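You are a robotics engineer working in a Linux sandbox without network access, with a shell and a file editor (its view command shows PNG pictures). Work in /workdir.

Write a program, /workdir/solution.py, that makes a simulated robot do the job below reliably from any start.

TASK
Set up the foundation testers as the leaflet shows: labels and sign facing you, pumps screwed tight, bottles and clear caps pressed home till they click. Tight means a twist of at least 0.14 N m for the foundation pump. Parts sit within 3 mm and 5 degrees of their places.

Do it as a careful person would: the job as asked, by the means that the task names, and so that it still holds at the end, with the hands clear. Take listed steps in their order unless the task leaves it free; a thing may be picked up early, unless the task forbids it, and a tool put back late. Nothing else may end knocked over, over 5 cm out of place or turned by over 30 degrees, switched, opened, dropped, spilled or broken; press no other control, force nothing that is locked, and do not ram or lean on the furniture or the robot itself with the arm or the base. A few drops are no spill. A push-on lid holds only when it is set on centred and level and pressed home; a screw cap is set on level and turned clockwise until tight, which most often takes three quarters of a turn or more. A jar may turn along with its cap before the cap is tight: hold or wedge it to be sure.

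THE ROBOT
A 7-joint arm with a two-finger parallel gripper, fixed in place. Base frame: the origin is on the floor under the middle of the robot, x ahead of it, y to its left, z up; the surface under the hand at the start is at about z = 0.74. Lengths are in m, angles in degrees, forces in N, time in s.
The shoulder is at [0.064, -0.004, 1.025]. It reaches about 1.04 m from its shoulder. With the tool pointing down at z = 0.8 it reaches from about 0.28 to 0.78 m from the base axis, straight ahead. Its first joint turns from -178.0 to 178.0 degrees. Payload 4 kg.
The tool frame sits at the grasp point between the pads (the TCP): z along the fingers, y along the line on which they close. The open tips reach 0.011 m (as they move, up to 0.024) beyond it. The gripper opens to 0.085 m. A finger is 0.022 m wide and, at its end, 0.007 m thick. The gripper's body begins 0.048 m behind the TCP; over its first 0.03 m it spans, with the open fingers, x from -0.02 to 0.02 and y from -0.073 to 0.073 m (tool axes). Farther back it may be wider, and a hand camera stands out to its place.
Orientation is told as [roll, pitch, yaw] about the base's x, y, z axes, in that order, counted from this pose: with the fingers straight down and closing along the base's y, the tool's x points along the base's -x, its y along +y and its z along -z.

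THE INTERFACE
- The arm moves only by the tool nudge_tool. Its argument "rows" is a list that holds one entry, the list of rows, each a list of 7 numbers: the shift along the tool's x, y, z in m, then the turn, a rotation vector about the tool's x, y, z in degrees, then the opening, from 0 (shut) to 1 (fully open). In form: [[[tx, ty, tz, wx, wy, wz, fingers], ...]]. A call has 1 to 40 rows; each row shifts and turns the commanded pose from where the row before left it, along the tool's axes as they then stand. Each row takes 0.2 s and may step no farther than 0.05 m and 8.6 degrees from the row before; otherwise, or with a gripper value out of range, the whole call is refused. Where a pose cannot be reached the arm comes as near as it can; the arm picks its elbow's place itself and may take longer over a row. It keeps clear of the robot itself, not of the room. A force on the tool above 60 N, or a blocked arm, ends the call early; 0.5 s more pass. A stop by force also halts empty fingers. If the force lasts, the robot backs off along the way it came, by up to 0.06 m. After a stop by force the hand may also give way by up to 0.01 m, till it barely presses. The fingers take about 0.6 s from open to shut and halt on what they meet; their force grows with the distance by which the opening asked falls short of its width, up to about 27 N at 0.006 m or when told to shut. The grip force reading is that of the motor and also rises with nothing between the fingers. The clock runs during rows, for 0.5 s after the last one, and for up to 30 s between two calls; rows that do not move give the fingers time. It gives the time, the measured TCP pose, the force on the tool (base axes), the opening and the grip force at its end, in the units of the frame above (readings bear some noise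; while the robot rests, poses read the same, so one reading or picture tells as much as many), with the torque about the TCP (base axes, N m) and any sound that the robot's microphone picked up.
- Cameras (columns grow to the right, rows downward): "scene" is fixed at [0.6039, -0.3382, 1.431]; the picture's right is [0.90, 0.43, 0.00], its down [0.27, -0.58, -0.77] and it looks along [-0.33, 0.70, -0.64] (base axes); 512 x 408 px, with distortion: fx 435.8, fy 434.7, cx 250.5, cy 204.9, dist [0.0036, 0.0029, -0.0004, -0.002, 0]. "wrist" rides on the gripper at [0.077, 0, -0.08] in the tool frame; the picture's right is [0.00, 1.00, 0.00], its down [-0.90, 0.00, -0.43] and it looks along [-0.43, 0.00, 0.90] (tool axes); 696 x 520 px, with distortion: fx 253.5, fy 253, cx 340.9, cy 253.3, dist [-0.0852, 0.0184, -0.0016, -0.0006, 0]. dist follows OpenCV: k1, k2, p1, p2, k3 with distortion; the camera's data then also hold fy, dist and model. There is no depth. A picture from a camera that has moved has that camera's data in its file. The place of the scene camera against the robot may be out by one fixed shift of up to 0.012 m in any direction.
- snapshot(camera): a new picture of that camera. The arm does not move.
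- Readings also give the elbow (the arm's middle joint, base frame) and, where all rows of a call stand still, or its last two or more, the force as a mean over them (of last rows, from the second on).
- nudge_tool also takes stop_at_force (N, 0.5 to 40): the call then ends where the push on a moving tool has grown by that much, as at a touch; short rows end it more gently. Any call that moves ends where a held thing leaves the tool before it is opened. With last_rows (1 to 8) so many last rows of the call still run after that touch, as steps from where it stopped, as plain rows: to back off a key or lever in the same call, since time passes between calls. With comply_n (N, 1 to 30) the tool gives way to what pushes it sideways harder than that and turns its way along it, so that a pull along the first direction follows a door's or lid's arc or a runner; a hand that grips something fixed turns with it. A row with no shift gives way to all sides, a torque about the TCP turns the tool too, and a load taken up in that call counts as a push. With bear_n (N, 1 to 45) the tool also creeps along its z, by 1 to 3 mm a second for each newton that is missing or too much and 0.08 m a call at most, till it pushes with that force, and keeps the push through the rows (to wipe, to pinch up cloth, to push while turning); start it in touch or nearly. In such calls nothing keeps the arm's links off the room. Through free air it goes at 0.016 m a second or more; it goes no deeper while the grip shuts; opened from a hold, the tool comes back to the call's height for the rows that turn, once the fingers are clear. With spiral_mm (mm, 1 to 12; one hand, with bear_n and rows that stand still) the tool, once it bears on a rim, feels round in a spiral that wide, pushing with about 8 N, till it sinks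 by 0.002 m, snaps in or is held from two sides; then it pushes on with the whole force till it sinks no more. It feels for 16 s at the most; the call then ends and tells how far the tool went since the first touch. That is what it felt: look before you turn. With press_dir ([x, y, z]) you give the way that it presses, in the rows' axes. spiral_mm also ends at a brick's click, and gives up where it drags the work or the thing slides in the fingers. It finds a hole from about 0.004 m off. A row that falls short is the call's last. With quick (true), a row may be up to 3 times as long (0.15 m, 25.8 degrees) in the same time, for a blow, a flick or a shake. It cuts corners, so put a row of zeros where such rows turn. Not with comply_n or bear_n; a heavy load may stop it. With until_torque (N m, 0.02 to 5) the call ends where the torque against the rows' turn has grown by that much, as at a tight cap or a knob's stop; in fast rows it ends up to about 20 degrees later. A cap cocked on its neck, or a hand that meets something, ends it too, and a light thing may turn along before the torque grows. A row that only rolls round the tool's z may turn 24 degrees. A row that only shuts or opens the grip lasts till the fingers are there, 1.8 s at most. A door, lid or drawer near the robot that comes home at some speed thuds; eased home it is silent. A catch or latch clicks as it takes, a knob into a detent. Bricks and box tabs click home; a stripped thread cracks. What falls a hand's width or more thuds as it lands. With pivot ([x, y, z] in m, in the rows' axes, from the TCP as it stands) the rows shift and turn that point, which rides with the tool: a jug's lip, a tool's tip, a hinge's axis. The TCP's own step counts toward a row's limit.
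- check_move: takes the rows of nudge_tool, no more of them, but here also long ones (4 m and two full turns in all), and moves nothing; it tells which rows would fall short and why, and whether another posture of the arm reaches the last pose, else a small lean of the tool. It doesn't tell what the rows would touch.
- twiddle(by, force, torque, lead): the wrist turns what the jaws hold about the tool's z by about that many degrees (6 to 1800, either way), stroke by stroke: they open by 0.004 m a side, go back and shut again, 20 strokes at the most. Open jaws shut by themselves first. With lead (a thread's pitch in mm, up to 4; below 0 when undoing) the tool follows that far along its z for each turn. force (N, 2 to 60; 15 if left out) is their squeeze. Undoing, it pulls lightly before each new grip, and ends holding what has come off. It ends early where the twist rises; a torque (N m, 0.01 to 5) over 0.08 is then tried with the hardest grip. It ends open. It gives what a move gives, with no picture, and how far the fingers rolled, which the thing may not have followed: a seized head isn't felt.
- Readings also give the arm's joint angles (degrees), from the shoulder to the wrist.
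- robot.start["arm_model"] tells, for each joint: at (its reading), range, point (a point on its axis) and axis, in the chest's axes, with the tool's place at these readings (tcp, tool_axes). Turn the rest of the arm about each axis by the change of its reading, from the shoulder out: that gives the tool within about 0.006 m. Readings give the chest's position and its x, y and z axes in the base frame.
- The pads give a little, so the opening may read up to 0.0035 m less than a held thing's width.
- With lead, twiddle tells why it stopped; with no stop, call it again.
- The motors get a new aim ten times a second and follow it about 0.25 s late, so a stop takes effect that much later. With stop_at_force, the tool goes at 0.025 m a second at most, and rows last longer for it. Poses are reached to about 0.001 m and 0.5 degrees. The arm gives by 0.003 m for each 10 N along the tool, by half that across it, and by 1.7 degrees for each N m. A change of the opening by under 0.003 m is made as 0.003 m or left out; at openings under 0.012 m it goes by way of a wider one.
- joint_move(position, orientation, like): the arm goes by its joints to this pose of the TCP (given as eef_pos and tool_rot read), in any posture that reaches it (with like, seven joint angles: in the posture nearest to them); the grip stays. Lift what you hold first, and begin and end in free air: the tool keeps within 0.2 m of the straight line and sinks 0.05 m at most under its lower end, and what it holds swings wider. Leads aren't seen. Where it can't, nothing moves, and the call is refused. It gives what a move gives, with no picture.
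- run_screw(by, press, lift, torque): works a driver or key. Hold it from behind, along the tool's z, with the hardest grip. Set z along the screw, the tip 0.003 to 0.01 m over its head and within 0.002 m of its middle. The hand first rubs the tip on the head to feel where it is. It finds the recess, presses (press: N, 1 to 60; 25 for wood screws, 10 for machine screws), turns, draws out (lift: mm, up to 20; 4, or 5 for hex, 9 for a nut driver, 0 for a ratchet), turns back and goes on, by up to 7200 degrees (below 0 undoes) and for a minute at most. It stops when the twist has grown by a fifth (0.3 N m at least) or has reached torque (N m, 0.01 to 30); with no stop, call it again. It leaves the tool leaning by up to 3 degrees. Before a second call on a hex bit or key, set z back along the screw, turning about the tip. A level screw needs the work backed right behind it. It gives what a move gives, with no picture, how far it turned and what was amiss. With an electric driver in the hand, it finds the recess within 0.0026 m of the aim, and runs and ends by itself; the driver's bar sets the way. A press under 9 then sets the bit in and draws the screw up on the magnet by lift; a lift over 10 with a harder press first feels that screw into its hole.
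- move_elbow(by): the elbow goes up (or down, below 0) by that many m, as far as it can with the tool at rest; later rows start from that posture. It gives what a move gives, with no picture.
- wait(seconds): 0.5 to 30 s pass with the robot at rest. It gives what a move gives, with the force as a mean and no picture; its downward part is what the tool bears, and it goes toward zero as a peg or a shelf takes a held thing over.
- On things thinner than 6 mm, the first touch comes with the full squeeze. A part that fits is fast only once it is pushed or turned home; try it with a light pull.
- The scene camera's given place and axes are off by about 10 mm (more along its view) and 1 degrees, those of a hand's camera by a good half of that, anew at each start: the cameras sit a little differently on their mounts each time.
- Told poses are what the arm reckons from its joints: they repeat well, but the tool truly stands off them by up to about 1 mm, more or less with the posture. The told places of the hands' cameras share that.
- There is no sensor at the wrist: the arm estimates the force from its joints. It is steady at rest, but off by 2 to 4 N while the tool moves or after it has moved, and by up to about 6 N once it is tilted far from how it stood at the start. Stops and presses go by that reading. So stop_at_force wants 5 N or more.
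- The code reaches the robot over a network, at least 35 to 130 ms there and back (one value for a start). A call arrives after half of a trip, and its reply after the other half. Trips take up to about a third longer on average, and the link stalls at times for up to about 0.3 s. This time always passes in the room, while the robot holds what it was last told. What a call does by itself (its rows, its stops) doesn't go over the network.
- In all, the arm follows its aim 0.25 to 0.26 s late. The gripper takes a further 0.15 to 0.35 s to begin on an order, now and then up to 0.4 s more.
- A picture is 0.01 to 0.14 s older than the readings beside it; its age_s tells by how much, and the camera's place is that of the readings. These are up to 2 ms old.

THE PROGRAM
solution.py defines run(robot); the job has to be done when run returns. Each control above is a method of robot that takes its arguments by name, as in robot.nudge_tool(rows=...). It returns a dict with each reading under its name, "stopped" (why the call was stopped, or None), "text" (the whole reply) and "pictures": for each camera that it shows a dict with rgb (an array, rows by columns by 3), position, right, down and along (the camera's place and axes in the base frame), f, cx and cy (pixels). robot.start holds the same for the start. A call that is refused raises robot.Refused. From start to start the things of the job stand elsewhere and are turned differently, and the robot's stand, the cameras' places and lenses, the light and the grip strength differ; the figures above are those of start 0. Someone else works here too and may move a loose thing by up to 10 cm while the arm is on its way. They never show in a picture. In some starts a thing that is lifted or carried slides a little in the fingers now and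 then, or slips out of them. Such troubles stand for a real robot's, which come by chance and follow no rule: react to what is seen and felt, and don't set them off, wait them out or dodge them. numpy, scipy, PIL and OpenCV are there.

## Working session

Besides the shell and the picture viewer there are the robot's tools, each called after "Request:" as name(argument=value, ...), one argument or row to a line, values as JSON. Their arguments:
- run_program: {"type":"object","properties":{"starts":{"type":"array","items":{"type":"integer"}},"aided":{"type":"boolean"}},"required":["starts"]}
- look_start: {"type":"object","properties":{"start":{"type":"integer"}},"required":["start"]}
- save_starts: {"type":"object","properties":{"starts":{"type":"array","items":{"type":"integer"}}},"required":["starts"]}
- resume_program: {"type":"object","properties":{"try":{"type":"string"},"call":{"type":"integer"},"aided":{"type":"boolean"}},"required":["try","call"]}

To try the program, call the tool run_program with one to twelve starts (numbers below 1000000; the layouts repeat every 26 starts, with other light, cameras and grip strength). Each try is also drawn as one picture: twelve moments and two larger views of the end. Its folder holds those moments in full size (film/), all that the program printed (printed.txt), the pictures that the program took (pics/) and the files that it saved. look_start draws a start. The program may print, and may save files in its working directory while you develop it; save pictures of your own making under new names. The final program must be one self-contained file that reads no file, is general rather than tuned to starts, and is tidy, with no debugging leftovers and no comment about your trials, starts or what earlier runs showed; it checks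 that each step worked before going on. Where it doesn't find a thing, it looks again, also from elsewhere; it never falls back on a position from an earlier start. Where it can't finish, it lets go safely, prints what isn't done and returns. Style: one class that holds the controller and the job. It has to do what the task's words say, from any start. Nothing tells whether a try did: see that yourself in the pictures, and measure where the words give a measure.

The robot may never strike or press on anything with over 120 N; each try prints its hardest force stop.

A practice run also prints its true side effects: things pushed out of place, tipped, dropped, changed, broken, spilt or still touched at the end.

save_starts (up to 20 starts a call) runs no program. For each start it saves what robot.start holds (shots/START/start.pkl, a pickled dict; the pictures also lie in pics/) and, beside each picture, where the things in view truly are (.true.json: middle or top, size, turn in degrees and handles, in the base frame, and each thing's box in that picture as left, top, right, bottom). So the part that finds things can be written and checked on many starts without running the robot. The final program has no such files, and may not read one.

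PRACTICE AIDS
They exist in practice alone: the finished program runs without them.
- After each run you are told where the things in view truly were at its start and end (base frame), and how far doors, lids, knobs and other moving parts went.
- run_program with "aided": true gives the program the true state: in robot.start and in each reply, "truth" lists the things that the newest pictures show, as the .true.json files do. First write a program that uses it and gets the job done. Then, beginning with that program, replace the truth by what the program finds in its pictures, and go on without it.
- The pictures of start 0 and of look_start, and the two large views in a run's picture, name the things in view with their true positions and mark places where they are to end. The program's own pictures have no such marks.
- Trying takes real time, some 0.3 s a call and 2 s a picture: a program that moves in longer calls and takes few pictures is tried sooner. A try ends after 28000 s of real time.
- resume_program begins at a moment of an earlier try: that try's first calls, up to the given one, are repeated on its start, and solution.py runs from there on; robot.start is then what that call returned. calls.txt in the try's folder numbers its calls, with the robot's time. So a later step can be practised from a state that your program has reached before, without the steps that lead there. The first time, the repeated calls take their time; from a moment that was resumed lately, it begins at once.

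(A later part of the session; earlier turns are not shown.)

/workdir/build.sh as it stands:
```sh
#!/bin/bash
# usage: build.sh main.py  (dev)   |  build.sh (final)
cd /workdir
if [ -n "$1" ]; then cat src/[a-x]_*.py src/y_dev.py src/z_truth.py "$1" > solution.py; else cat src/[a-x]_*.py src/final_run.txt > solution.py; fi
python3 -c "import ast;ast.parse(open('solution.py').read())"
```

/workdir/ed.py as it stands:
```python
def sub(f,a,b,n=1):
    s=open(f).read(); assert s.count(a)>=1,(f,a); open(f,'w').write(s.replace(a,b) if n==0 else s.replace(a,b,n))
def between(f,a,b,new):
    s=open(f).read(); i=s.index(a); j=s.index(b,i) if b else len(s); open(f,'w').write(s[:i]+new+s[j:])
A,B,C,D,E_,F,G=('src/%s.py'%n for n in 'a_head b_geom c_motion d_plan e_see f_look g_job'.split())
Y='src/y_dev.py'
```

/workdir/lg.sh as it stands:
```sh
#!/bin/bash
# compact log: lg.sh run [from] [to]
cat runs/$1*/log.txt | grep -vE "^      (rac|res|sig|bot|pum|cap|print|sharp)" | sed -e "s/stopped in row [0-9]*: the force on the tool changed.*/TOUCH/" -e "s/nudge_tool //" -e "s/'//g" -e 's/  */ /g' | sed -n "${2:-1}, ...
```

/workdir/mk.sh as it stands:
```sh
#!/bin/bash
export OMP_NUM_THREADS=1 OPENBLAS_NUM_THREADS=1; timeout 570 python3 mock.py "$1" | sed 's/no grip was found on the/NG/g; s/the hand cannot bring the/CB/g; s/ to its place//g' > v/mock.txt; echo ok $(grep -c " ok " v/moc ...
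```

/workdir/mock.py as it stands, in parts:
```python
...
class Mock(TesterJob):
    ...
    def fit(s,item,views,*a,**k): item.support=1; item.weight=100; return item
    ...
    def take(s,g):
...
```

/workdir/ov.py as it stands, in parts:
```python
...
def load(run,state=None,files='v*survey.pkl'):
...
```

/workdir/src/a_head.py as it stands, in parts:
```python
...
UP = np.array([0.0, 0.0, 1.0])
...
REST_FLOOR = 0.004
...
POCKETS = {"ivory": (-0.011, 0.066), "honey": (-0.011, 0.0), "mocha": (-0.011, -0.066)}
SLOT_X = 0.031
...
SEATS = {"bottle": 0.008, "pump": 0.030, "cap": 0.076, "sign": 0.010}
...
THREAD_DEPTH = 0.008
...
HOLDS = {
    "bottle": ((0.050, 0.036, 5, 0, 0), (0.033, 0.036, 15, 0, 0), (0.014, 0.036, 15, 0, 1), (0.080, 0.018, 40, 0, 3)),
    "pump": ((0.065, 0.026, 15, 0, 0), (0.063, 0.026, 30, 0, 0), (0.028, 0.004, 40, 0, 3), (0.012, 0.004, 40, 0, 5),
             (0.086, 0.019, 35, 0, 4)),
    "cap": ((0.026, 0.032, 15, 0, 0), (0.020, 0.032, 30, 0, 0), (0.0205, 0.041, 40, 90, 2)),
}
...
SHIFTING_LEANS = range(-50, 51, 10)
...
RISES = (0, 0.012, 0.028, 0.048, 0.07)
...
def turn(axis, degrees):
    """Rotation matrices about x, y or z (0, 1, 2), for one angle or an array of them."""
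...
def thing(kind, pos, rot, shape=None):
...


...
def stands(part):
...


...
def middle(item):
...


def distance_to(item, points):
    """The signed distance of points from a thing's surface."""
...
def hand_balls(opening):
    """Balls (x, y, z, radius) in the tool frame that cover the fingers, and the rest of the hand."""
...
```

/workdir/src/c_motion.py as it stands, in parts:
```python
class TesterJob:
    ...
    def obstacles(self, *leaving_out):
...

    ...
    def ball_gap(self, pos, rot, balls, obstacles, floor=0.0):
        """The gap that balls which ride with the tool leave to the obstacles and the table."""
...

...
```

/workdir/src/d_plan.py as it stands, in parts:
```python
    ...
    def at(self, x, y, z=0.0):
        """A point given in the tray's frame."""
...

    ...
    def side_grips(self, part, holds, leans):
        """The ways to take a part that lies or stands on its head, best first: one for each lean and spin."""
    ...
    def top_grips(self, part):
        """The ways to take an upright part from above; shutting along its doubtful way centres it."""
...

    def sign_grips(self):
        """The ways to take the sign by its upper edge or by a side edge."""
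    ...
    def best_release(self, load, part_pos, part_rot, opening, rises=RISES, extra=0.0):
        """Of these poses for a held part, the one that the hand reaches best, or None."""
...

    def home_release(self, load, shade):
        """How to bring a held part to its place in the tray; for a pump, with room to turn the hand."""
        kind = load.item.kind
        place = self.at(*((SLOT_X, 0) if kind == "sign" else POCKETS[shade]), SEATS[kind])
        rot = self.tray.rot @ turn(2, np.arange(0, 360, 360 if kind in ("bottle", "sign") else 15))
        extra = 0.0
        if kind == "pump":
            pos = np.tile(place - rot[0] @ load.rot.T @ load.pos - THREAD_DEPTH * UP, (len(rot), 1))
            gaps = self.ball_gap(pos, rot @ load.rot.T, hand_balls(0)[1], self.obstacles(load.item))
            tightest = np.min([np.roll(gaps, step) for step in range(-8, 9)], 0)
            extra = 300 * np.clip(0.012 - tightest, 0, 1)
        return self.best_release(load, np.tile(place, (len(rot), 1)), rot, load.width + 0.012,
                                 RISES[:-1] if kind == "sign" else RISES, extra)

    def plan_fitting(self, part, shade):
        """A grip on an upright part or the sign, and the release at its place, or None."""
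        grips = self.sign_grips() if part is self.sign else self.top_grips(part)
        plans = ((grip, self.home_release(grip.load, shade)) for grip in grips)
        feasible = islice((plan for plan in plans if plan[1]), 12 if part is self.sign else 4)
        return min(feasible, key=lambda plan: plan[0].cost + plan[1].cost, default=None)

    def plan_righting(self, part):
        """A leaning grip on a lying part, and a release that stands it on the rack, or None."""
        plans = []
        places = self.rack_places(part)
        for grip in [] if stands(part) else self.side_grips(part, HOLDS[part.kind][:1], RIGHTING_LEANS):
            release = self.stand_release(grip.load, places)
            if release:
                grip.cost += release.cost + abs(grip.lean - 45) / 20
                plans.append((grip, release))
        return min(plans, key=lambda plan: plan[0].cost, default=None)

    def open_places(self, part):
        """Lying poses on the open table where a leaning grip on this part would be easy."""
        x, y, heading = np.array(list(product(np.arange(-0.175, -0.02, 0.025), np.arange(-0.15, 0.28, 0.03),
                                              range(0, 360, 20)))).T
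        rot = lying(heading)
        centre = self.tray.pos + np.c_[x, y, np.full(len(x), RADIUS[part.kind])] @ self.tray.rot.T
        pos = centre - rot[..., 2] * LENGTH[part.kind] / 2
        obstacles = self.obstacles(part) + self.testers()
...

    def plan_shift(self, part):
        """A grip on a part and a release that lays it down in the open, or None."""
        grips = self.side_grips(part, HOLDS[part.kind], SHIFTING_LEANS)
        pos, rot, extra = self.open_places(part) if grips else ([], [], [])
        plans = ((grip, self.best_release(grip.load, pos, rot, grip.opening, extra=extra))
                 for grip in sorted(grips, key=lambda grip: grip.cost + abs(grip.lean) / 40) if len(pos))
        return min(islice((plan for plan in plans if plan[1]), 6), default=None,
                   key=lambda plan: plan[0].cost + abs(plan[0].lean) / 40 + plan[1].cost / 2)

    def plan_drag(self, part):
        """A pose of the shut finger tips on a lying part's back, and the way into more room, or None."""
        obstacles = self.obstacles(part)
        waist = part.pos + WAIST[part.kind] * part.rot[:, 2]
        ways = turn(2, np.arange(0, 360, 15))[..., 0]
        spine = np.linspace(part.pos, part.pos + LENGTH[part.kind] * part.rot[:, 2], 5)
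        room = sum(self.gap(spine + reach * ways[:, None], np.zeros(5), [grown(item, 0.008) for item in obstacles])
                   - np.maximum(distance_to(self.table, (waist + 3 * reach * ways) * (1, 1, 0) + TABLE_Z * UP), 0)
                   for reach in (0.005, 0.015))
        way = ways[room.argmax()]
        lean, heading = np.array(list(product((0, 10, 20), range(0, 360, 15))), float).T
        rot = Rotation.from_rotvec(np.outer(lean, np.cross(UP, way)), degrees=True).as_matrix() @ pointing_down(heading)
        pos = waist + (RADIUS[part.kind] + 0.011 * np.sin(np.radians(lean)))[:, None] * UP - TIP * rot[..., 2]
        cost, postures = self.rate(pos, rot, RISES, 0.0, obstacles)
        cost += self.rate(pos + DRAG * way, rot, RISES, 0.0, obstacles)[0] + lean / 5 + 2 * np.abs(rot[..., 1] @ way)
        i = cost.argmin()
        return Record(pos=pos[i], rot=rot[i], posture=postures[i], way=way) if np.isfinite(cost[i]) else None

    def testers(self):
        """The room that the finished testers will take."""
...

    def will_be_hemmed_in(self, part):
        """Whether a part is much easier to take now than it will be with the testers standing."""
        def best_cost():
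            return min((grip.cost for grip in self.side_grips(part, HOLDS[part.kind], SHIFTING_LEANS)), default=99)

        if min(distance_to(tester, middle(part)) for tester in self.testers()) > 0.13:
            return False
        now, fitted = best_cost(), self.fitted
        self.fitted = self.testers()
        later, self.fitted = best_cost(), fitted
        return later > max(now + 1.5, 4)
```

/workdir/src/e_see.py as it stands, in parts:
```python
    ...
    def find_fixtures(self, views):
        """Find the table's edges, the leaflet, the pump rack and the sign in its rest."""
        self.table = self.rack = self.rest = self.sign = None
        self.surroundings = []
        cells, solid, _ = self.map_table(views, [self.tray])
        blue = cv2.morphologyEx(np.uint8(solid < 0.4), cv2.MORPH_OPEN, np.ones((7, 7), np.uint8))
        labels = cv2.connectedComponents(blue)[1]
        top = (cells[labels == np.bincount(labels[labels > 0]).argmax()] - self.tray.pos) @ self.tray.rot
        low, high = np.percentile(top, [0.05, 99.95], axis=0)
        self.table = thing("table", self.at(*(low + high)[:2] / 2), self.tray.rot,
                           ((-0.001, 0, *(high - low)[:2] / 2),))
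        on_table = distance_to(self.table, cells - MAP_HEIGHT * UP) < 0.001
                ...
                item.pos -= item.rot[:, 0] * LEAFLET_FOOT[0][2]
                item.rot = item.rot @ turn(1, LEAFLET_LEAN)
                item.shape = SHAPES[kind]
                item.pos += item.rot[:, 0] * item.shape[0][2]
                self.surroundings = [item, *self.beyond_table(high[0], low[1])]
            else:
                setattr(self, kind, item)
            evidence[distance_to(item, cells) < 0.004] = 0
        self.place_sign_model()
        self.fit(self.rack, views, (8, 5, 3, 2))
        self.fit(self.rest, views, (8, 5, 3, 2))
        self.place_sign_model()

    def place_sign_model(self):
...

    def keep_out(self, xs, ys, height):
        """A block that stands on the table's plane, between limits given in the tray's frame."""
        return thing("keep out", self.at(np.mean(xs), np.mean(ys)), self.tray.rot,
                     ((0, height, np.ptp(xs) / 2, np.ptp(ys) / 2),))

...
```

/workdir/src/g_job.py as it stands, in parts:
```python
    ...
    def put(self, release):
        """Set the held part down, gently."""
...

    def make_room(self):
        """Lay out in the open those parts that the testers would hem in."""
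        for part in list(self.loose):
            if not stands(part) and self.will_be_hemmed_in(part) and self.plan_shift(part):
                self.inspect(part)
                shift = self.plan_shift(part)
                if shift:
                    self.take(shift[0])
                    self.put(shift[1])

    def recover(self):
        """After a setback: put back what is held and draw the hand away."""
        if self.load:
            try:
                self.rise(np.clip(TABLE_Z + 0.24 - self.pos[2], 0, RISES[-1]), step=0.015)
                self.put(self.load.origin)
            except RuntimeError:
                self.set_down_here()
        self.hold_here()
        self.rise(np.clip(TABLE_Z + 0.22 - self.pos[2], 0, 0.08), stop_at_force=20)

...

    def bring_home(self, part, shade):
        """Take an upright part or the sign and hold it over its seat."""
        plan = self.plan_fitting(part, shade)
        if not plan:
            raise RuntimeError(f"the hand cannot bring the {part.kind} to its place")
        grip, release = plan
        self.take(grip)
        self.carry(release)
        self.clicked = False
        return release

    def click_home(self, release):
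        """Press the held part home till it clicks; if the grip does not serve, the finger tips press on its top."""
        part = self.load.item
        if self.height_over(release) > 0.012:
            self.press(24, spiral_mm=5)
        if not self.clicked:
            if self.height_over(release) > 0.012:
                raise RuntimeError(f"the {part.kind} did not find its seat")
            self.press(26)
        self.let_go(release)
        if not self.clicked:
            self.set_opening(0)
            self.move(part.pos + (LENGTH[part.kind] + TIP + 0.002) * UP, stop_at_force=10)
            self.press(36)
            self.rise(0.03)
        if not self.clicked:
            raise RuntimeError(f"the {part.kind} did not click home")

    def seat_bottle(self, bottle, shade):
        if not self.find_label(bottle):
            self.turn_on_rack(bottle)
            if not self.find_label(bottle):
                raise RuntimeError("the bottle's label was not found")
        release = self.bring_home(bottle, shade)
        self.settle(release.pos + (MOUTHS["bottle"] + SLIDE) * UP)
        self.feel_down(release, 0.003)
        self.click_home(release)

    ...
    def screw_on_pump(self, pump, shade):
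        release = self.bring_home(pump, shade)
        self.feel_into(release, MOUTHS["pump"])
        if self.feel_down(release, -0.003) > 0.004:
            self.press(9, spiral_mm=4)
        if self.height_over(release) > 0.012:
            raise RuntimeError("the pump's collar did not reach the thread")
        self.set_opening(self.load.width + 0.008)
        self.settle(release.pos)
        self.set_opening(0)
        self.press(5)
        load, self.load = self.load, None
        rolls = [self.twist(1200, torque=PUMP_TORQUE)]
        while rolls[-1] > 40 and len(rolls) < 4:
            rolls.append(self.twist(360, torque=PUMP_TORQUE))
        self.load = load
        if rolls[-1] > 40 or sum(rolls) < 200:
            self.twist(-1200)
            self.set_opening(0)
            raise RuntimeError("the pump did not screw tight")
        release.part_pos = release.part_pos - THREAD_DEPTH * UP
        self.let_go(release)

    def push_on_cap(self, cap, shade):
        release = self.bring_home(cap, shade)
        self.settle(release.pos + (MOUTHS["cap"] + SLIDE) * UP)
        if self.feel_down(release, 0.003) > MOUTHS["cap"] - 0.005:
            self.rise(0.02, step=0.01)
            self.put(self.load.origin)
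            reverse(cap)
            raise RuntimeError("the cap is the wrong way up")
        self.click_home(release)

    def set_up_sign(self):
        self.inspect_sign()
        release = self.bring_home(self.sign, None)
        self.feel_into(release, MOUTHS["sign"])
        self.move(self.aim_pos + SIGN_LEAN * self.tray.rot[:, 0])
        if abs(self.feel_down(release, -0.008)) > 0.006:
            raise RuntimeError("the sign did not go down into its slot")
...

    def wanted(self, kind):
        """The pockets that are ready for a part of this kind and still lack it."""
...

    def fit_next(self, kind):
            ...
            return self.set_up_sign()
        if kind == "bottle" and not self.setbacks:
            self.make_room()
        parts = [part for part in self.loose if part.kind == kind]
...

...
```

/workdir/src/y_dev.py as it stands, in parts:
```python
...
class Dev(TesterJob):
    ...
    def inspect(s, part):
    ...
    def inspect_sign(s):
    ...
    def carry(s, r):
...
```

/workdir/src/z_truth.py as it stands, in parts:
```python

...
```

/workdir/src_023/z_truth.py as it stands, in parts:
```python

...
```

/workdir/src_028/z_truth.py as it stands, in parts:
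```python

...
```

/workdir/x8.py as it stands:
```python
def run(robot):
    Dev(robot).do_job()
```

```bash
cd /workdir && python3 - <<'E'
from ed import *
between(D,'    def home_release','    def plan_righting','''    def home_release(self, load, shade):
        """How to bring a held part to its place in the tray; for a pump, with room to turn the hand."""
        kind = load.item.kind
        place = self.at(*POCKETS[shade], SEATS[kind])
        rot = self.tray.rot @ turn(2, np.arange(0, 360, 360 if kind == "bottle" else 15))
        extra = 0.0
        if kind == "pump":
            pos = np.tile(place - rot[0] @ load.rot.T @ load.pos - THREAD_DEPTH * UP, (len(rot), 1))
            gaps = self.ball_gap(pos, rot @ load.rot.T, hand_balls(0)[1], self.obstacles(load.item))
            tightest = np.min([np.roll(gaps, step) for step in range(-8, 9)], 0)
            extra = 300 * np.clip(0.012 - tightest, 0, 1)
        return self.best_release(load, np.tile(place, (len(rot), 1)), rot, load.width + 0.012, RISES, extra)

    @staticmethod
    def best_plan(grips, release_for, count):
        """The cheapest of the first few grips for which there is a release, with that release, or None."""
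        plans = ((grip, release_for(grip)) for grip in grips)
        feasible = islice((plan for plan in plans if plan[1]), count)
        return min(feasible, key=lambda plan: plan[0].cost + plan[1].cost, default=None)

    def plan_fitting(self, part, shade):
        """A grip on an upright part, and the release at its place, or None."""
        return self.best_plan(self.top_grips(part), lambda grip: self.home_release(grip.load, shade), 4)

    def plan_sign(self, goal):
        """A grip on the sign, and a release that leaves it standing like this, or None."""
        return self.best_plan(self.sign_grips(), lambda grip: self.best_release(
            grip.load, goal.pos[None], goal.rot[None], grip.load.width + 0.012, RISES[:-1]), 12)

    def sign_in_rest(self):
        return thing("sign", self.rest.pos + REST_FLOOR * UP, self.rest.rot)

    def sign_in_slot(self, turned=0):
        return thing("sign", self.at(SLOT_X, 0, SEATS["sign"]), self.tray.rot @ turn(2, turned))

    def sign_is_parked(self):
        return self.sign is not None and distance_to(self.tray, self.sign.pos) < 0

''')
between(D,'    def plan_shift','    def plan_drag','''    def plan_shift(self, part):
        """A grip on a part and a release that lays it down in the open, or None."""
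        grips = self.side_grips(part, HOLDS[part.kind], SHIFTING_LEANS)
        pos, rot, extra = self.open_places(part) if grips else ([], [], [])
        plans = ((grip, self.best_release(grip.load, pos, rot, grip.opening, extra=extra))
                 for grip in sorted(grips, key=lambda grip: grip.cost + abs(grip.lean) / 40) if len(pos))
        return min(islice((plan for plan in plans if plan[1]), 6), default=None,
                   key=lambda plan: plan[0].cost + abs(plan[0].lean) / 40 + plan[1].cost / 2)

''')
between(D,'    def will_be_hemmed_in',None,'''    def grip_cost(self, part, fitted, sign):
        """What the easiest grip on a lying part would cost with these things in the tray, and the sign there."""
        before = self.fitted, self.sign
        self.fitted, self.sign = fitted, sign
        grips = self.side_grips(part, HOLDS[part.kind], SHIFTING_LEANS)
        self.fitted, self.sign = before
        return grips[0].cost if grips else np.inf

    def will_be_hemmed_in(self, part):
        """Whether a part is much easier to take now than it will be with the testers standing."""
        if stands(part) or min(distance_to(tester, middle(part)) for tester in self.testers()) > 0.13:
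            return False
        now, later = (self.grip_cost(part, fitted, self.sign) for fitted in (self.fitted, self.testers()))
        return later > max(now + 1.5, 4)

    def barred_by_sign(self, part):
        """Whether a part can only be taken with the sign out of its rest."""
        if stands(part) or distance_to(self.rest, middle(part)) > 0.15:
            return False
        barred, free = (self.grip_cost(part, self.fitted, sign) for sign in (self.sign_in_rest(), self.sign_in_slot()))
        return barred > max(free + 5, 12)
''')
sub(E_,'''        self.table = self.rack = self.rest = self.sign = None
        self.surroundings = []''','''        parked = self.sign if self.sign_is_parked() else None
        self.table = self.rack = self.rest = self.sign = None
        self.surroundings = []''')
between(E_,'''        self.place_sign_model()
        self.fit(self.rack''','    def keep_out','''        self.sign = parked or self.sign_in_rest()
        self.fit(self.rack, views, (8, 5, 3, 2))
        self.fit(self.rest, views, (8, 5, 3, 2))
        self.sign = parked or self.sign_in_rest()

''')
between(G,'    def make_room','    def recover','''    def lay_out(self, part):
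        """Lay a part down in the open, if there is a way to."""
        self.inspect(part)
        shift = self.plan_shift(part)
        if shift:
            self.take(shift[0])
            self.put(shift[1])

    def move_sign(self, goal):
        self.inspect_sign()
        plan = self.plan_sign(goal)
        if not plan:
            raise RuntimeError("the hand cannot move the sign")
        self.take(plan[0])
        self.put(plan[1])

    def make_room(self):
        """Lay out in the open the parts that the sign bars, and those that the testers would hem in.

        Meanwhile the sign waits back to front in the tray, the only other place where it stands safely.
        """
        for part in list(self.loose):
            if self.barred_by_sign(part):
                if not self.sign_is_parked():
                    self.move_sign(self.sign_in_slot(turned=180))
                self.lay_out(part)
        if self.sign_is_parked():
            self.move_sign(self.sign_in_rest())
        for part in list(self.loose) if self.wanted("bottle") else []:
            if self.will_be_hemmed_in(part) and self.plan_shift(part):
                self.lay_out(part)

''')
between(G,'    def bring_home','    def click_home','''    def bring_home(self, part, plan):
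        """Take an upright part or the sign and hold it over its seat."""
        if not plan:
            raise RuntimeError(f"the hand cannot bring the {part.kind} to its place")
        grip, release = plan
        self.take(grip)
        self.carry(release)
        self.clicked = False
        return release

''')
sub(G,"self.bring_home(bottle, shade)","self.bring_home(bottle, self.plan_fitting(bottle, shade))")
sub(G,"self.bring_home(pump, shade)","self.bring_home(pump, self.plan_fitting(pump, shade))")
sub(G,"self.bring_home(cap, shade)","self.bring_home(cap, self.plan_fitting(cap, shade))")
sub(G,"self.bring_home(self.sign, None)","self.bring_home(self.sign, self.plan_sign(self.sign_in_slot()))")
sub(G,'''        if kind == "bottle" and not self.setbacks:
            self.make_room()''','''        if self.setbacks % 3 < 2:
            self.make_room()''')
E
./mk.sh "[24,21,9,25,14,22]" . 
```

```text
ok 6 of 6
24 ok cpu35(r3) t720 s3 B6 s2 B1 b0 B3 r5 b0 B0 B1 b1 P7 p1 P1 P5 p0 P13 P5 p0 C2 c0 C0 C1 c0 C0 C1 c0 s3 
21 ok cpu31(r2) t591 B1 b0 B3 b0 B3 b0 P5 p0 P1 P5 p0 P0 P5 p0 C2 c0 C3 c0 C0 C1 c0 s1 
9 ok cpu25(r2) t650 B2 b0 B4 B1 b0 B0 B1 b0 P5 p0 P6 p1 P0 P5 p0 C2 c0 C0 C1 c0 C0 C1 c0 s0 
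25 ok cpu23(r2) t583 B1 b0 B2 b0 B1 B1 b0 P5 p0 P6 p1 P7 P5 p0 C2 c0 C1 c0 C2 c0 s5 
14 ok cpu22(r2) t635 B2 b0 B3 b0 B3 b0 P3 P6 p0 P5 P6 p0 P7 P6 p0 C2 c0 C3 c0 C1 C2 c0 s0 
22 ok cpu26(r2) t606 B2 b0 B1 B1 b0 B1 B1 b0 P6 p0 P4 P6 p1 P5 P6 p1 C2 c0 C4 c0 C2 c0 s0 
```

```bash
cd /workdir && ./build.sh x8.py
```

```text
(no output)
```

Request:
run_program(
  starts=[102,99,87,92,100,103,78,81],
  aided=true,
)

```text
start 102: the program ran to its end; ended at 1952 s after 890 calls; force stops 0; side effects: none; picture: runs/032_start102/film.png
truly, at the start (base frame, m): tester sign middle [0.418, 0.637, 0.824], turned -45.0 degrees; square ivory bottle middle [0.449, 0.722, 0.758], turned -14.0 degrees; foundation pump middle [0.479, 0.234, 0.753], turned -97.0 degrees; clear pump cap middle [0.402, 0.53, 0.756], turned -69.0 degrees; square honey bottle middle [0.319, 0.492, 0.758], turned -111.0 degrees; foundation pump middle [0.594, 0.182, 0.753], turned -46.0 degrees; clear pump cap middle [0.381, 0.411, 0.756], turned -2.0 degrees; square mocha bottle middle [0.541, 0.506, 0.758], turned 150.0 degrees; foundation pump middle [0.72, 0.317, 0.753], turned 3.0 degrees; clear pump cap middle [0.575, 0.261, 0.756], turned -25.0 degrees; pump rack middle [0.635, 0.16, 0.771], turned -54.0 degrees; sign rest middle [0.417, 0.636, 0.753], turned -45.0 degrees
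truly, at the end (base frame, m): tester sign middle [0.54, 0.42, 0.83], turned -45.0 degrees; square ivory bottle middle [0.462, 0.436, 0.789], turned -45.0 degrees; foundation pump middle [0.462, 0.436, 0.807], turned -45.0 degrees; clear pump cap middle [0.556, 0.342, 0.837], turned 135.0 degrees; square honey bottle middle [0.509, 0.389, 0.789], turned -45.0 degrees; foundation pump middle [0.556, 0.342, 0.807], turned -150.0 degrees; clear pump cap middle [0.509, 0.389, 0.837], turned 108.0 degrees; square mocha bottle middle [0.556, 0.342, 0.789], turned -45.0 degrees; foundation pump middle [0.509, 0.389, 0.807], turned -75.0 degrees; clear pump cap middle [0.462, 0.436, 0.837], turned 136.0 degrees; pump rack middle [0.635, 0.16, 0.771], turned -54.0 degrees; leaflet middle [0.689, 0.579, 0.873], turned -46.0 degrees; sign rest middle [0.418, 0.634, 0.753], turned -45.0 degrees
Setback: the sign slipped out of the fingers.
Setback: the pump lay too tight for a grip.
The testers are set up.

start 99: the program ran to its end; ended at 1639 s after 655 calls; force stops 0; side effects: none; picture: runs/032_start99/film.png
truly, at the start (base frame, m): tester sign middle [0.405, 0.591, 0.824], turned -45.0 degrees; square ivory bottle middle [0.197, 0.431, 0.758], turned 17.0 degrees; foundation pump middle [0.547, 0.19, 0.753], turned -84.0 degrees; clear pump cap middle [0.292, 0.474, 0.756], turned -95.0 degrees; square honey bottle middle [0.373, 0.519, 0.758], turned -42.0 degrees; foundation pump middle [0.63, 0.04, 0.757], turned 19.0 degrees; clear pump cap middle [0.529, 0.451, 0.756], turned 72.0 degrees; square mocha bottle middle [0.317, 0.331, 0.758], turned 28.0 degrees; foundation pump middle [0.62, 0.38, 0.753], turned 27.0 degrees;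 clear pump cap middle [0.459, 0.247, 0.756], turned 153.0 degrees; sign rest middle [0.404, 0.59, 0.753], turned -45.0 degrees
truly, at the end (base frame, m): tester sign middle [0.504, 0.384, 0.83], turned -45.0 degrees; square ivory bottle middle [0.427, 0.4, 0.789], turned -45.0 degrees; foundation pump middle [0.474, 0.354, 0.807], turned -111.0 degrees; clear pump cap middle [0.474, 0.354, 0.837], turned -163.0 degrees; square honey bottle middle [0.474, 0.354, 0.789], turned -44.0 degrees; foundation pump middle [0.52, 0.307, 0.807], turned -118.0 degrees; clear pump cap middle [0.52, 0.307, 0.837], turned -170.0 degrees; square mocha bottle middle [0.52, 0.307, 0.789], turned -45.0 degrees; foundation pump middle [0.427, 0.4, 0.807], turned -119.0 degrees; clear pump cap middle [0.427, 0.4, 0.837], turned 68.0 degrees; pump rack middle [0.622, 0.17, 0.771], turned -45.0 degrees; leaflet middle [0.657, 0.536, 0.873], turned -45.0 degrees; sign rest middle [0.405, 0.591, 0.753], turned -45.0 degrees
Setback: the bottle is not where it was seen.
The testers are set up.

start 87: the program ran to its end; ended at 1839 s after 734 calls; force stops 0; side effects: none; picture: runs/032_start87/film.png
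truly, at the start (base frame, m): tester sign middle [0.478, 0.475, 0.824], turned -71.0 degrees; square ivory bottle middle [0.514, 0.591, 0.758], turned -29.0 degrees; foundation pump middle [0.624, -0.062, 0.753], turned -129.0 degrees; clear pump cap middle [0.532, 0.158, 0.756], turned 132.0 degrees; square honey bottle middle [0.382, 0.248, 0.758], turned -80.0 degrees; foundation pump middle [0.549, 0.038, 0.753], turned -172.0 degrees; clear pump cap middle [0.386, 0.386, 0.756], turned 56.0 degrees; square mocha bottle middle [0.637, 0.351, 0.758], turned 34.0 degrees; foundation pump middle [0.463, 0.194, 0.753], turned 171.0 degrees; clear pump cap middle [0.738, 0.239, 0.756], turned -23.0 degrees; pump rack middle [0.728, 0.064, 0.771], turned -45.0 degrees
truly, at the end (base frame, m): tester sign middle [0.61, 0.278, 0.83], turned -45.0 degrees; square ivory bottle middle [0.585, 0.65, 0.758], turned -16.0 degrees; foundation pump middle [0.624, -0.062, 0.753], turned -129.0 degrees; clear pump cap middle [0.58, 0.247, 0.837], turned 167.0 degrees; square honey bottle middle [0.58, 0.247, 0.789], turned -45.0 degrees; foundation pump middle [0.58, 0.247, 0.807], turned -29.0 degrees; clear pump cap middle [0.626, 0.201, 0.837], turned -70.0 degrees; square mocha bottle middle [0.626, 0.201, 0.789], turned -45.0 degrees; foundation pump middle [0.626, 0.201, 0.807], turned 120.0 degrees; clear pump cap middle [0.738, 0.239, 0.756], turned -23.0 degrees; pump rack middle [0.73, 0.065, 0.771], turned -45.0 degrees; leaflet middle [0.823, 0.319, 0.873], turned -37.0 degrees; sign rest middle [0.478, 0.475, 0.753], turned -72.0 degrees
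Setback: the fingers did not get the bottle.
Setback: the fingers did not get the bottle.
Setback: the fingers did not get the bottle.
Setback: the fingers did not get the bottle.
Setback: the fingers did not get the bottle.
Setback: the fingers did not get the bottle.
Not done: the ivory bottle, the ivory pump, the ivory cap.

start 92: the program ran to its end; ended at 1472 s after 587 calls; force stops 0; side effects: none; picture: runs/032_start92/film.png
truly, at the start (base frame, m): tester sign middle [0.304, 0.505, 0.824], turned -24.0 degrees; square ivory bottle middle [0.465, 0.445, 0.758], turned -100.0 degrees; foundation pump middle [0.573, 0.315, 0.753], turned -4.0 degrees; clear pump cap middle [0.568, 0.222, 0.756], turned -9.0 degrees; square honey bottle middle [0.325, 0.237, 0.758], turned -85.0 degrees; foundation pump middle [0.694, 0.219, 0.753], turned -135.0 degrees; clear pump cap middle [0.386, 0.164, 0.756], turned 140.0 degrees; square mocha bottle middle [0.231, 0.355, 0.758], turned -160.0 degrees; foundation pump middle [0.538, 0.319, 0.753], turned 41.0 degrees; clear pump cap middle [0.452, 0.134, 0.756], turned -58.0 degrees; sign rest middle [0.304, 0.504, 0.753], turned -24.0 degrees
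truly, at the end (base frame, m): tester sign middle [0.469, 0.349, 0.83], turned -45.0 degrees; square ivory bottle middle [0.392, 0.365, 0.789], turned -45.0 degrees; foundation pump middle [0.438, 0.318, 0.807], turned 15.0 degrees; clear pump cap middle [0.485, 0.272, 0.837], turned 106.0 degrees; square honey bottle middle [0.438, 0.318, 0.789], turned -45.0 degrees; foundation pump middle [0.392, 0.365, 0.807], turned -150.0 degrees; clear pump cap middle [0.392, 0.365, 0.837], turned 107.0 degrees; square mocha bottle middle [0.485, 0.272, 0.789], turned -45.0 degrees; foundation pump middle [0.485, 0.272, 0.807], turned -105.0 degrees; clear pump cap middle [0.438, 0.318, 0.837], turned 87.0 degrees; pump rack middle [0.589, 0.137, 0.771], turned -45.0 degrees; sign rest middle [0.304, 0.505, 0.753], turned -24.0 degrees; leaflet middle [0.621, 0.501, 0.873], turned -45.0 degrees
The testers are set up.

start 100: the program ran to its end; ended at 1605 s after 664 calls; force stops 0; side effects: none; picture: runs/032_start100/film.png
truly, at the start (base frame, m): tester sign middle [0.337, 0.41, 0.824], turned -74.0 degrees; square ivory bottle middle [0.326, 0.241, 0.758], turned -103.0 degrees; foundation pump middle [0.647, 0.148, 0.753], turned -66.0 degrees; clear pump cap middle [0.231, 0.352, 0.756], turned 129.0 degrees; square honey bottle middle [0.486, 0.04, 0.758], turned 125.0 degrees; foundation pump middle [0.757, 0.054, 0.753], turned -57.0 degrees; clear pump cap middle [0.532, 0.104, 0.756], turned 92.0 degrees; square mocha bottle middle [0.187, 0.27, 0.758], turned -172.0 degrees; foundation pump middle [0.516, 0.384, 0.753], turned -141.0 degrees; clear pump cap middle [0.583, 0.309, 0.756], turned 153.0 degrees; sign rest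 middle [0.335, 0.41, 0.753], turned -74.0 degrees
truly, at the end (base frame, m): tester sign middle [0.54, 0.278, 0.83], turned -45.0 degrees; square ivory bottle middle [0.462, 0.294, 0.789], turned -45.0 degrees; foundation pump middle [0.462, 0.294, 0.807], turned -90.0 degrees; clear pump cap middle [0.509, 0.247, 0.837], turned -115.0 degrees; square honey bottle middle [0.509, 0.247, 0.789], turned -45.0 degrees; foundation pump middle [0.556, 0.201, 0.807], turned -119.0 degrees; clear pump cap middle [0.462, 0.294, 0.837], turned -132.0 degrees; square mocha bottle middle [0.556, 0.201, 0.789], turned -45.0 degrees; foundation pump middle [0.509, 0.247, 0.807], turned -105.0 degrees; clear pump cap middle [0.556, 0.201, 0.837], turned -83.0 degrees; pump rack middle [0.659, 0.065, 0.771], turned -45.0 degrees; leaflet middle [0.734, 0.361, 0.873], turned -46.0 degrees; sign rest middle [0.338, 0.41, 0.753], turned -74.0 degrees
truly, parts that move: light switch rocker turns from -7 (shut) to 7 (open) degrees: 7 at the start, 7 to 7 on the way, 7 at the end
Setback: the cap is not where it was seen.
The testers are set up.

start 103: the program ran to its end; ended at 1420 s after 566 calls; force stops 0; side effects: none; picture: runs/032_start103/film.png
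truly, at the start (base frame, m): tester sign middle [0.529, 0.52, 0.824], turned -45.0 degrees; square ivory bottle middle [0.392, 0.246, 0.758], turned -33.0 degrees; foundation pump middle [0.577, 0.186, 0.753], turned -114.0 degrees; clear pump cap middle [0.442, 0.365, 0.756], turned -75.0 degrees; square honey bottle middle [0.654, 0.397, 0.758], turned 130.0 degrees; foundation pump middle [0.85, 0.222, 0.753], turned 43.0 degrees; clear pump cap middle [0.734, 0.32, 0.756], turned -46.0 degrees; square mocha bottle middle [0.49, 0.423, 0.758], turned -26.0 degrees; foundation pump middle [0.585, 0.079, 0.753], turned -152.0 degrees; clear pump cap middle [0.471, 0.19, 0.756], turned -33.0 degrees; pump rack middle [0.764, 0.099, 0.771], turned -45.0 degrees; grooved post middle [0.801, -0.128, 0.834], turned -45.0 degrees; grooved post middle [0.858, -0.071, 0.834], turned -45.0 degrees
truly, at the end (base frame, m): tester sign middle [0.645, 0.314, 0.83], turned -45.0 degrees; square ivory bottle middle [0.569, 0.33, 0.789], turned -45.0 degrees; foundation pump middle [0.662, 0.236, 0.807], turned -75.0 degrees; clear pump cap middle [0.569, 0.33, 0.837], turned 98.0 degrees; square honey bottle middle [0.615, 0.283, 0.789], turned -45.0 degrees; foundation pump middle [0.615, 0.283, 0.807], turned 105.0 degrees; clear pump cap middle [0.615, 0.283, 0.837], turned 103.0 degrees; square mocha bottle middle [0.662, 0.236, 0.789], turned -45.0 degrees; foundation pump middle [0.569, 0.33, 0.807], turned 120.0 degrees; clear pump cap middle [0.662, 0.236, 0.837], turned 90.0 degrees; pump rack middle [0.765, 0.101, 0.771], turned -45.0 degrees; leaflet middle [0.798, 0.466, 0.873], turned -45.0 degrees; sign rest middle [0.53, 0.52, 0.753], turned -45.0 degrees
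The testers are set up.

start 78: the program ran to its end; ended at 2359 s after 921 calls; force stops 0; side effects: pump cap0 on the floor; picture: runs/032_start78/film.png
truly, at the start (base frame, m): tester sign middle [0.312, 0.602, 0.824], turned -45.0 degrees; square ivory bottle middle [0.203, 0.49, 0.758], turned -69.0 degrees; foundation pump middle [0.501, 0.054, 0.753], turned -84.0 degrees; clear pump cap middle [0.331, 0.258, 0.756], turned 110.0 degrees; square honey bottle middle [0.232, 0.346, 0.758], turned 57.0 degrees; foundation pump middle [0.367, 0.296, 0.753], turned 13.0 degrees; clear pump cap middle [0.108, 0.41, 0.756], turned -159.0 degrees; square mocha bottle middle [0.376, 0.172, 0.758], turned -132.0 degrees; foundation pump middle [0.605, 0.109, 0.753], turned -54.0 degrees; clear pump cap middle [0.545, 0.274, 0.756], turned -104.0 degrees; pump rack middle [0.552, 0.17, 0.771], turned -45.0 degrees; leaflet middle [0.586, 0.536, 0.873], turned -45.0 degrees; sign rest middle [0.311, 0.601, 0.753], turned -45.0 degrees
truly, at the end (base frame, m): tester sign middle [0.43, 0.381, 0.83], turned -45.0 degrees; square ivory bottle middle [0.356, 0.4, 0.789], turned -45.0 degrees; foundation pump middle [0.45, 0.307, 0.807], turned -90.0 degrees; square honey bottle middle [0.403, 0.354, 0.789], turned -45.0 degrees; foundation pump middle [0.403, 0.354, 0.807], turned -90.0 degrees; clear pump cap middle [0.356, 0.4, 0.837], turned 107.0 degrees; square mocha bottle middle [0.45, 0.307, 0.789], turned -45.0 degrees; foundation pump middle [0.356, 0.4, 0.807], turned -45.0 degrees; clear pump cap middle [0.403, 0.354, 0.837], turned 137.0 degrees; pump rack middle [0.552, 0.17, 0.771], turned -45.0 degrees; leaflet middle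 [0.586, 0.536, 0.873], turned -45.0 degrees; sign rest middle [0.312, 0.602, 0.753], turned -45.0 degrees
Setback: the cap is not where it was seen.
Setback: the cap slipped out of the fingers.
Setback: no loose cap was found.
Setback: no loose cap was found.
Setback: no grip was found on the cap.
Setback: no grip was found on the cap.
Setback: no loose cap was found.
Setback: no loose cap was found.
Not done: the mocha cap.

start 81: the program ran to its end; ended at 1532 s after 624 calls; force stops 0; side effects: none; picture: runs/032_start81/film.png
truly, at the start (base frame, m): tester sign middle [0.488, 0.483, 0.824], turned -42.0 degrees; square ivory bottle middle [0.372, 0.356, 0.758], turned -73.0 degrees; foundation pump middle [0.73, 0.234, 0.753], turned 125.0 degrees; clear pump cap middle [0.567, 0.375, 0.756], turned 52.0 degrees; square honey bottle middle [0.48, 0.126, 0.758], turned -65.0 degrees; foundation pump middle [0.779, 0.195, 0.753], turned 18.0 degrees; clear pump cap middle [0.461, 0.263, 0.756], turned 139.0 degrees; square mocha bottle middle [0.599, 0.059, 0.758], turned 54.0 degrees; foundation pump middle [0.665, 0.28, 0.753], turned 58.0 degrees; clear pump cap middle [0.248, 0.312, 0.756], turned 123.0 degrees; pump rack middle [0.728, 0.064, 0.771], turned -45.0 degrees; grooved post middle [0.766, -0.163, 0.834], turned -45.0 degrees
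truly, at the end (base frame, m): tester sign middle [0.61, 0.278, 0.83], turned -45.0 degrees; square ivory bottle middle [0.533, 0.294, 0.789], turned -45.0 degrees; foundation pump middle [0.626, 0.201, 0.807], turned -43.0 degrees; clear pump cap middle [0.626, 0.201, 0.837], turned -168.0 degrees; square honey bottle middle [0.58, 0.247, 0.789], turned -45.0 degrees; foundation pump middle [0.533, 0.294, 0.807], turned -29.0 degrees; clear pump cap middle [0.533, 0.294, 0.837], turned -161.0 degrees; square mocha bottle middle [0.626, 0.201, 0.789], turned -45.0 degrees; foundation pump middle [0.58, 0.247, 0.807], turned -13.0 degrees; clear pump cap middle [0.58, 0.247, 0.837], turned -32.0 degrees; pump rack middle [0.729, 0.065, 0.771], turned -45.0 degrees; leaflet middle [0.763, 0.43, 0.873], turned -45.0 degrees; sign rest middle [0.488, 0.483, 0.753], turned -42.0 degrees
The testers are set up.
```

```bash
cd /workdir; cp -r src src_032; ./lg.sh 032_start87 1 75 170
```

```text
survey #47 t=109 (166s) gain 0.97 tray sup 0.96 yaw 45.12 [0.5882 0.2547 0.74 ] [-0. 0.2 1.4 0.2 0.2 -0.5]
== bottle #47 t=109
 inspect #53 both=h-0.48 d(-0.1,1.4,0.0) y0 t90 s0.84/175
 take #53 t=157 bottle cost 1.6 lean 45.0 open 0.056 [ 2. 39. 0. 122. -65. 51. -25.]
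 still bottle s0.97/70 shift 0.8
 carry cost 0.4 w 0.0361 [-19. 52. 0. 68. -48. 72. 114.]
 held #63 bot^?=h9.00 d(0.6,0.1,-1.3) y180 t0 s0.00/0
 still rack s1.00/31 shift 1.1
 #66 {stop_at_force: 6} z=0.8624 F=[3.1, -1.8, -0.6] w=0.0361 ["TOUCH
 let go at [0.2 0. 1.5]
 left #69 bot^h=h-0.48 d(-0.3,0.2,-0.5) y-180 t0 s0.84/175
 still bottle s0.91/53 shift 0.4
 round #82 n=4 bot^h=h-0.48 d(-0.0,0.6,-0.5) y179 t0 s0.84/175
 label True bot^h=h-0.48 d(-0.0,0.6,-0.5) y89 t0 s0.84/175
 take #82 t=219 bottle cost 0.3 lean 0.0 open 0.076 [ 2. 50. 0. 49. -0. 81. -18.]
 carry cost 0.1 w 0.0361 [25. 44. 0. 72. -0. 64. 20.]
 held #90 bot^?=h9.00 d(-0.2,-0.1,0.5) y90 t0 s0.00/0
 #93 {bear_n: 26} z=0.8117 F=[-8.1, -4.5, 24.2] w=0.0361 [heard: snap]
 let go at [ 0. 0.7 -0.1]
 left #96 bot^h=h-0.48 d(-0.2,0.4,0.5) y90 t0 s0.84/175
== bottle #96 t=251
 inspect #102 botm=m-1.17 d(-0.2,1.0,0.0) y1 t90 s0.61/107
 take #102 t=266 bottle cost 0.2 lean -10.0 open 0.056 [31. 54. 0. 59. -1. 56. 5.]
 still bottle s0.84/40 shift 1.9
 carry cost 1.3 w 0.0361 [ 49. 32. 0. 106. -15. 43. 102.]
 held #111 bot?=m9.00 d(0.2,-0.6,-0.0) y-125 t90 s0.00/0
 #114 {stop_at_force: 6} z=0.7692 F=[2.7, -0.6, 2.4] w=0.0361 ["TOUCH
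 let go at [-0.3 -0.4 0. ]
 left #117 botm=m-1.17 d(-0.2,-0.7,0.0) y1 t90 s0.61/107
 inspect #123 botm=m-1.19 d(0.4,0.2,0.0) y1 t90 s0.61/107
 take #123 t=310 bottle cost 1.2 lean 45.0 open 0.056 [ 82. 49. 0. 92. 39. 72. -146.]
 still bottle s1.00/35 shift 0.7
 carry cost 0.5 w 0.0361 [22. 64. 0. 42. 41. 94. 64.]
 held #134 bot^?=m9.00 d(0.2,-0.0,-0.5) y-180 t1 s0.00/0
 still rack s1.00/62 shift 1.7
 #141 {stop_at_force: 6} z=0.8606 F=[0.8, -1.1, 1.4] w=0.0361 ["TOUCH
 let go at [ 0.1 -0.4 0.1]
 left #144 bot^m=m-1.19 d(0.5,-0.5,-0.5) y-180 t0 s0.61/107
 still bottle s0.75/26 shift 1.0
 round #157 n=4 bot^m=m-1.19 d(-0.1,0.3,-0.5) y-180 t0 s0.61/107
 label True bot^m=m-1.19 d(-0.1,0.3,-0.5) y90 t0 s0.61/107
 take #157 t=372 bottle cost 0.2 lean 0.0 open 0.076 [ 2. 50. 0. 49. -0. 81. -2.]
 carry cost 1.2 w 0.0361 [ 19. 47. 0. 64. 0. 68. -154.]
 held #165 bot^?=m9.00 d(0.9,0.2,-0.4) y90 t0 s0.00/0
 #167 {stop_at_force: 6} z=0.8297 F=[0.3, -0.9, -1.1] w=0.0361 ["TOUCH
 #169 {bear_n: 26} z=0.8115 F=[-8.9, -4.6, 23.6] w=0.0361 [heard: snap]
 let go at [-0.5 0.7 -0. ]
 left #172 bot^m=m-1.19 d(-0.4,1.3,0.5) y90 t0 s0.61/107
== bottle #172 t=409
 inspect #180 boti=i-0.05 d(-0.3,0.6,0.0) y0 t90 s0.74/122
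 take #180 t=426 bottle cost 3.7 lean 10.0 open 0.056 [ 48. 68. 0. 30. -12. 76. 107.]
 still bottle s1.00/54 shift 1.2
!! SETBACK #189 the fingers did not get the bottle
survey #227 t=535 (76s) gain 0.97 tray sup 0.96 yaw 45.12 [0.5882 0.2547 0.74 ] [-0. 0.2 1.4 0.2 0.2 -0.5]
== bottle #227 t=535
 inspect #233 boti=i-0.04 d(0.1,0.9,0.0) y-3 t90 s0.72/80
 take #233 t=562 bottle cost 8.3 lean -20.0 open 0.056 [59. 75. 0. 15. 17. 71. 98.]
 still bottle s0.88/33 shift 1.3
!! SETBACK #240 the fingers did not get the bottle
survey #278 t=655 (75s) gain 0.97 tray sup 0.96 yaw 45.12 [0.5882 0.2547 0.74 ] [-0. 0.2 1.4 0.2 0.2 -0.5]
== bottle #278 t=655
 inspect #286 boti=i-0.11 d(0.2,1.1,0.0) y0 t90 s0.84/111
 take #286 t=688 bottle cost 8.0 lean -20.0 open 0.056 [ 59. 75. 0. 16. 17. 70. -82.]
 still bottle s0.92/46 shift 0.8
!! SETBACK #293 the fingers did not get the bottle
 confirm #330 cap d(-1.8,1.1,0.0) y180 t90 s0.73/52 [ 0.096 -0.118 0.016]
 still cap s0.71/35 shift 2.0
survey #337 t=804 (85s) gain 0.97 tray sup 0.96 yaw 45.12 [0.5882 0.2547 0.74 ] [-0. 0.2 1.4 0.2 0.2 -0.5]
== bottle #337 t=804
 inspect #345 boti=i-0.00 d(0.4,1.2,0.0) y-0 t90 s0.71/94
 take #345 t=819 bottle cost 7.6 lean -20.0 open 0.056 [59. 74. 0. 17. 17. 70. 98.]
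 still bottle s1.00/46 shift 1.1
!! SETBACK #352 the fingers did not get the bottle
 confirm #393 cap d(-2.2,1.1,0.0) y179 t90 s0.74/41 [ 0.097 -0.118 0.016]
 still cap s0.68/28 shift 2.3
```

```bash
cd /workdir && ./lg.sh 032_start78 1 2000 170 | grep -B22 -A14 "cap slipped"; grep -n "SETBACK" runs/032*/log.txt | cut -c1-120
```

```text
 held #421 pum^ d(-0.6,-0.2,0.2) y-165 t0 s0.00/0
 still rack s1.00/67 shift 0.1
 #426 {stop_at_force: 6} z=0.8293 F=[-2.0, 1.7, -2.9] w=0.0252 ["TOUCH
 let go at [ 0.2 -0.1 -1.1]
 left #429 pum^ d(-0.0,-0.2,-0.7) y-165 t0 s0.79/116
 take #429 t=1041 pump cost 0.5 lean 0.0 open 0.066 [ 16. 30. 0. 95. -0. 55. -31.]
 carry cost 0.2 w 0.0252 [ 38. 32. 0. 88. 0. 61. -23.]
 held #437 pum^ d(0.5,-0.5,-0.5) y-165 t0 s0.00/0
 #441 {stop_at_force: 6} z=0.8511 F=[-0.6, -1.4, 0.3] w=0.0252 ["TOUCH
 #445 {bear_n: 5} z=0.8501 F=[-1.1, 2.8, 5.8] w=0.0252 []
 #446 twiddle {by: 1200, force: 25, lead: 3.0, torque: 0.26} z=0.8429 F=[0.9, -0.5, -0.6] w=0.0385 [fingers rolled: 900.0, strokes: 6]
 #447 twiddle {by: 360, force: 25, lead: 3.0, torque: 0.26} z=0.8426 F=[1.2, 2.4, -0.6] w=0.0385 [fingers rolled: 1.0, strokes: 2, stopped: the twist at the wrist rose to
 let go at [ 1.7 -0.9 -7.6]
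 left #450 pum^ d(1.3,-0.4,0.3) y15 t0 s0.79/116
== cap #450 t=1159
!! SETBACK #457 the cap is not where it was seen
survey #496 t=1251 (77s) gain 0.96 tray sup 0.97 yaw 45.05 [0.4099 0.3607 0.74 ] [-2.5 -1.4 -1.8 0.3 0.2 -0.2]
== cap #496 t=1251
 inspect #506 cap d(1.0,-1.2,0.0) y-90 t90 s0.71/58
 take #506 t=1299 cap cost 3.7 lean 45.0 open 0.052 [ 1. 35. 0. 139. -66. 47. -7.]
 still cap s0.76/28 shift 1.5
 #515 joint_move {} z=0.9594 F=[-0.4, 0.2, -1.9] w=0.0000 [heard: thud, stopped: the held thing left the tool; the commanded pose is now the measured one]
!! SETBACK #515 the cap slipped out of the fingers
 #516 {stop_at_force: 20} z=0.9594 F=[-0.5, 0.3, -2.9] w=0.0000 [heard: thud, thud, thud]
 confirm #554 cap d(2.6,-1.0,0.0) y-2 t90 s0.68/54 [-0.181 0.249 0.016]
 still cap s0.69/56 shift 2.4
survey #562 t=1420 (117s) gain 0.96 tray sup 0.97 yaw 45.05 [0.4099 0.3607 0.74 ] [-2.5 -1.4 -1.8 0.3 0.2 -0.2]
== cap #562 t=1420
 inspect #568 cap d(1.0,0.5,0.0) y180 t90 s0.62/63
 take #568 t=1466 cap cost 3.6 lean 30.0 open 0.052 [ 39. 65. 0. 42. 17. 97. -145.]
 still cap s0.99/43 shift 0.2
 carry cost 0.9 w 0.0324 [49. 59. 0. 72. 55. 83. 46.]
 held #578 cap^ d(-0.0,0.6,0.6) y178 t0 s0.00/0
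 still rack s1.00/53 shift 0.7
 #581 {stop_at_force: 6} z=0.8343 F=[-0.7, 1.2, -1.8] w=0.0324 ["TOUCH
 let go at [ 0.1 0.2 -0.6]
 left #584 cap^ d(0.3,1.0,-0.5) y178 t0 s0.62/63
runs/032_start100/log.txt:209:!! SETBACK #507 the cap is not where it was seen
runs/032_start102/log.txt:20:!! SETBACK #67 the sign slipped out of the fingers
runs/032_start102/log.txt:216:!! SETBACK #638 the pump lay too tight for a grip
runs/032_start78/log.txt:188:!! SETBACK #457 the cap is not where it was seen
runs/032_start78/log.txt:203:!! SETBACK #515 the cap slipped out of the fingers
runs/032_start78/log.txt:251:!! SETBACK #636 no loose cap was found
runs/032_start78/log.txt:257:!! SETBACK #674 no loose cap was found
runs/032_start78/log.txt:267:!! SETBACK #713 no grip was found on the cap
runs/032_start78/log.txt:279:!! SETBACK #759 no grip was found on the cap
runs/032_start78/log.txt:285:!! SETBACK #800 no loose cap was found
runs/032_start78/log.txt:291:!! SETBACK #843 no loose cap was found
runs/032_start87/log.txt:73:!! SETBACK #189 the fingers did not get the bottle
runs/032_start87/log.txt:89:!! SETBACK #240 the fingers did not get the bottle
runs/032_start87/log.txt:105:!! SETBACK #293 the fingers did not get the bottle
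runs/032_start87/log.txt:123:!! SETBACK #352 the fingers did not get the bottle
runs/032_start87/log.txt:141:!! SETBACK #414 the fingers did not get the bottle
runs/032_start87/log.txt:159:!! SETBACK #474 the fingers did not get the bottle
runs/032_start99/log.txt:40:!! SETBACK #121 the bottle is not where it was seen
```

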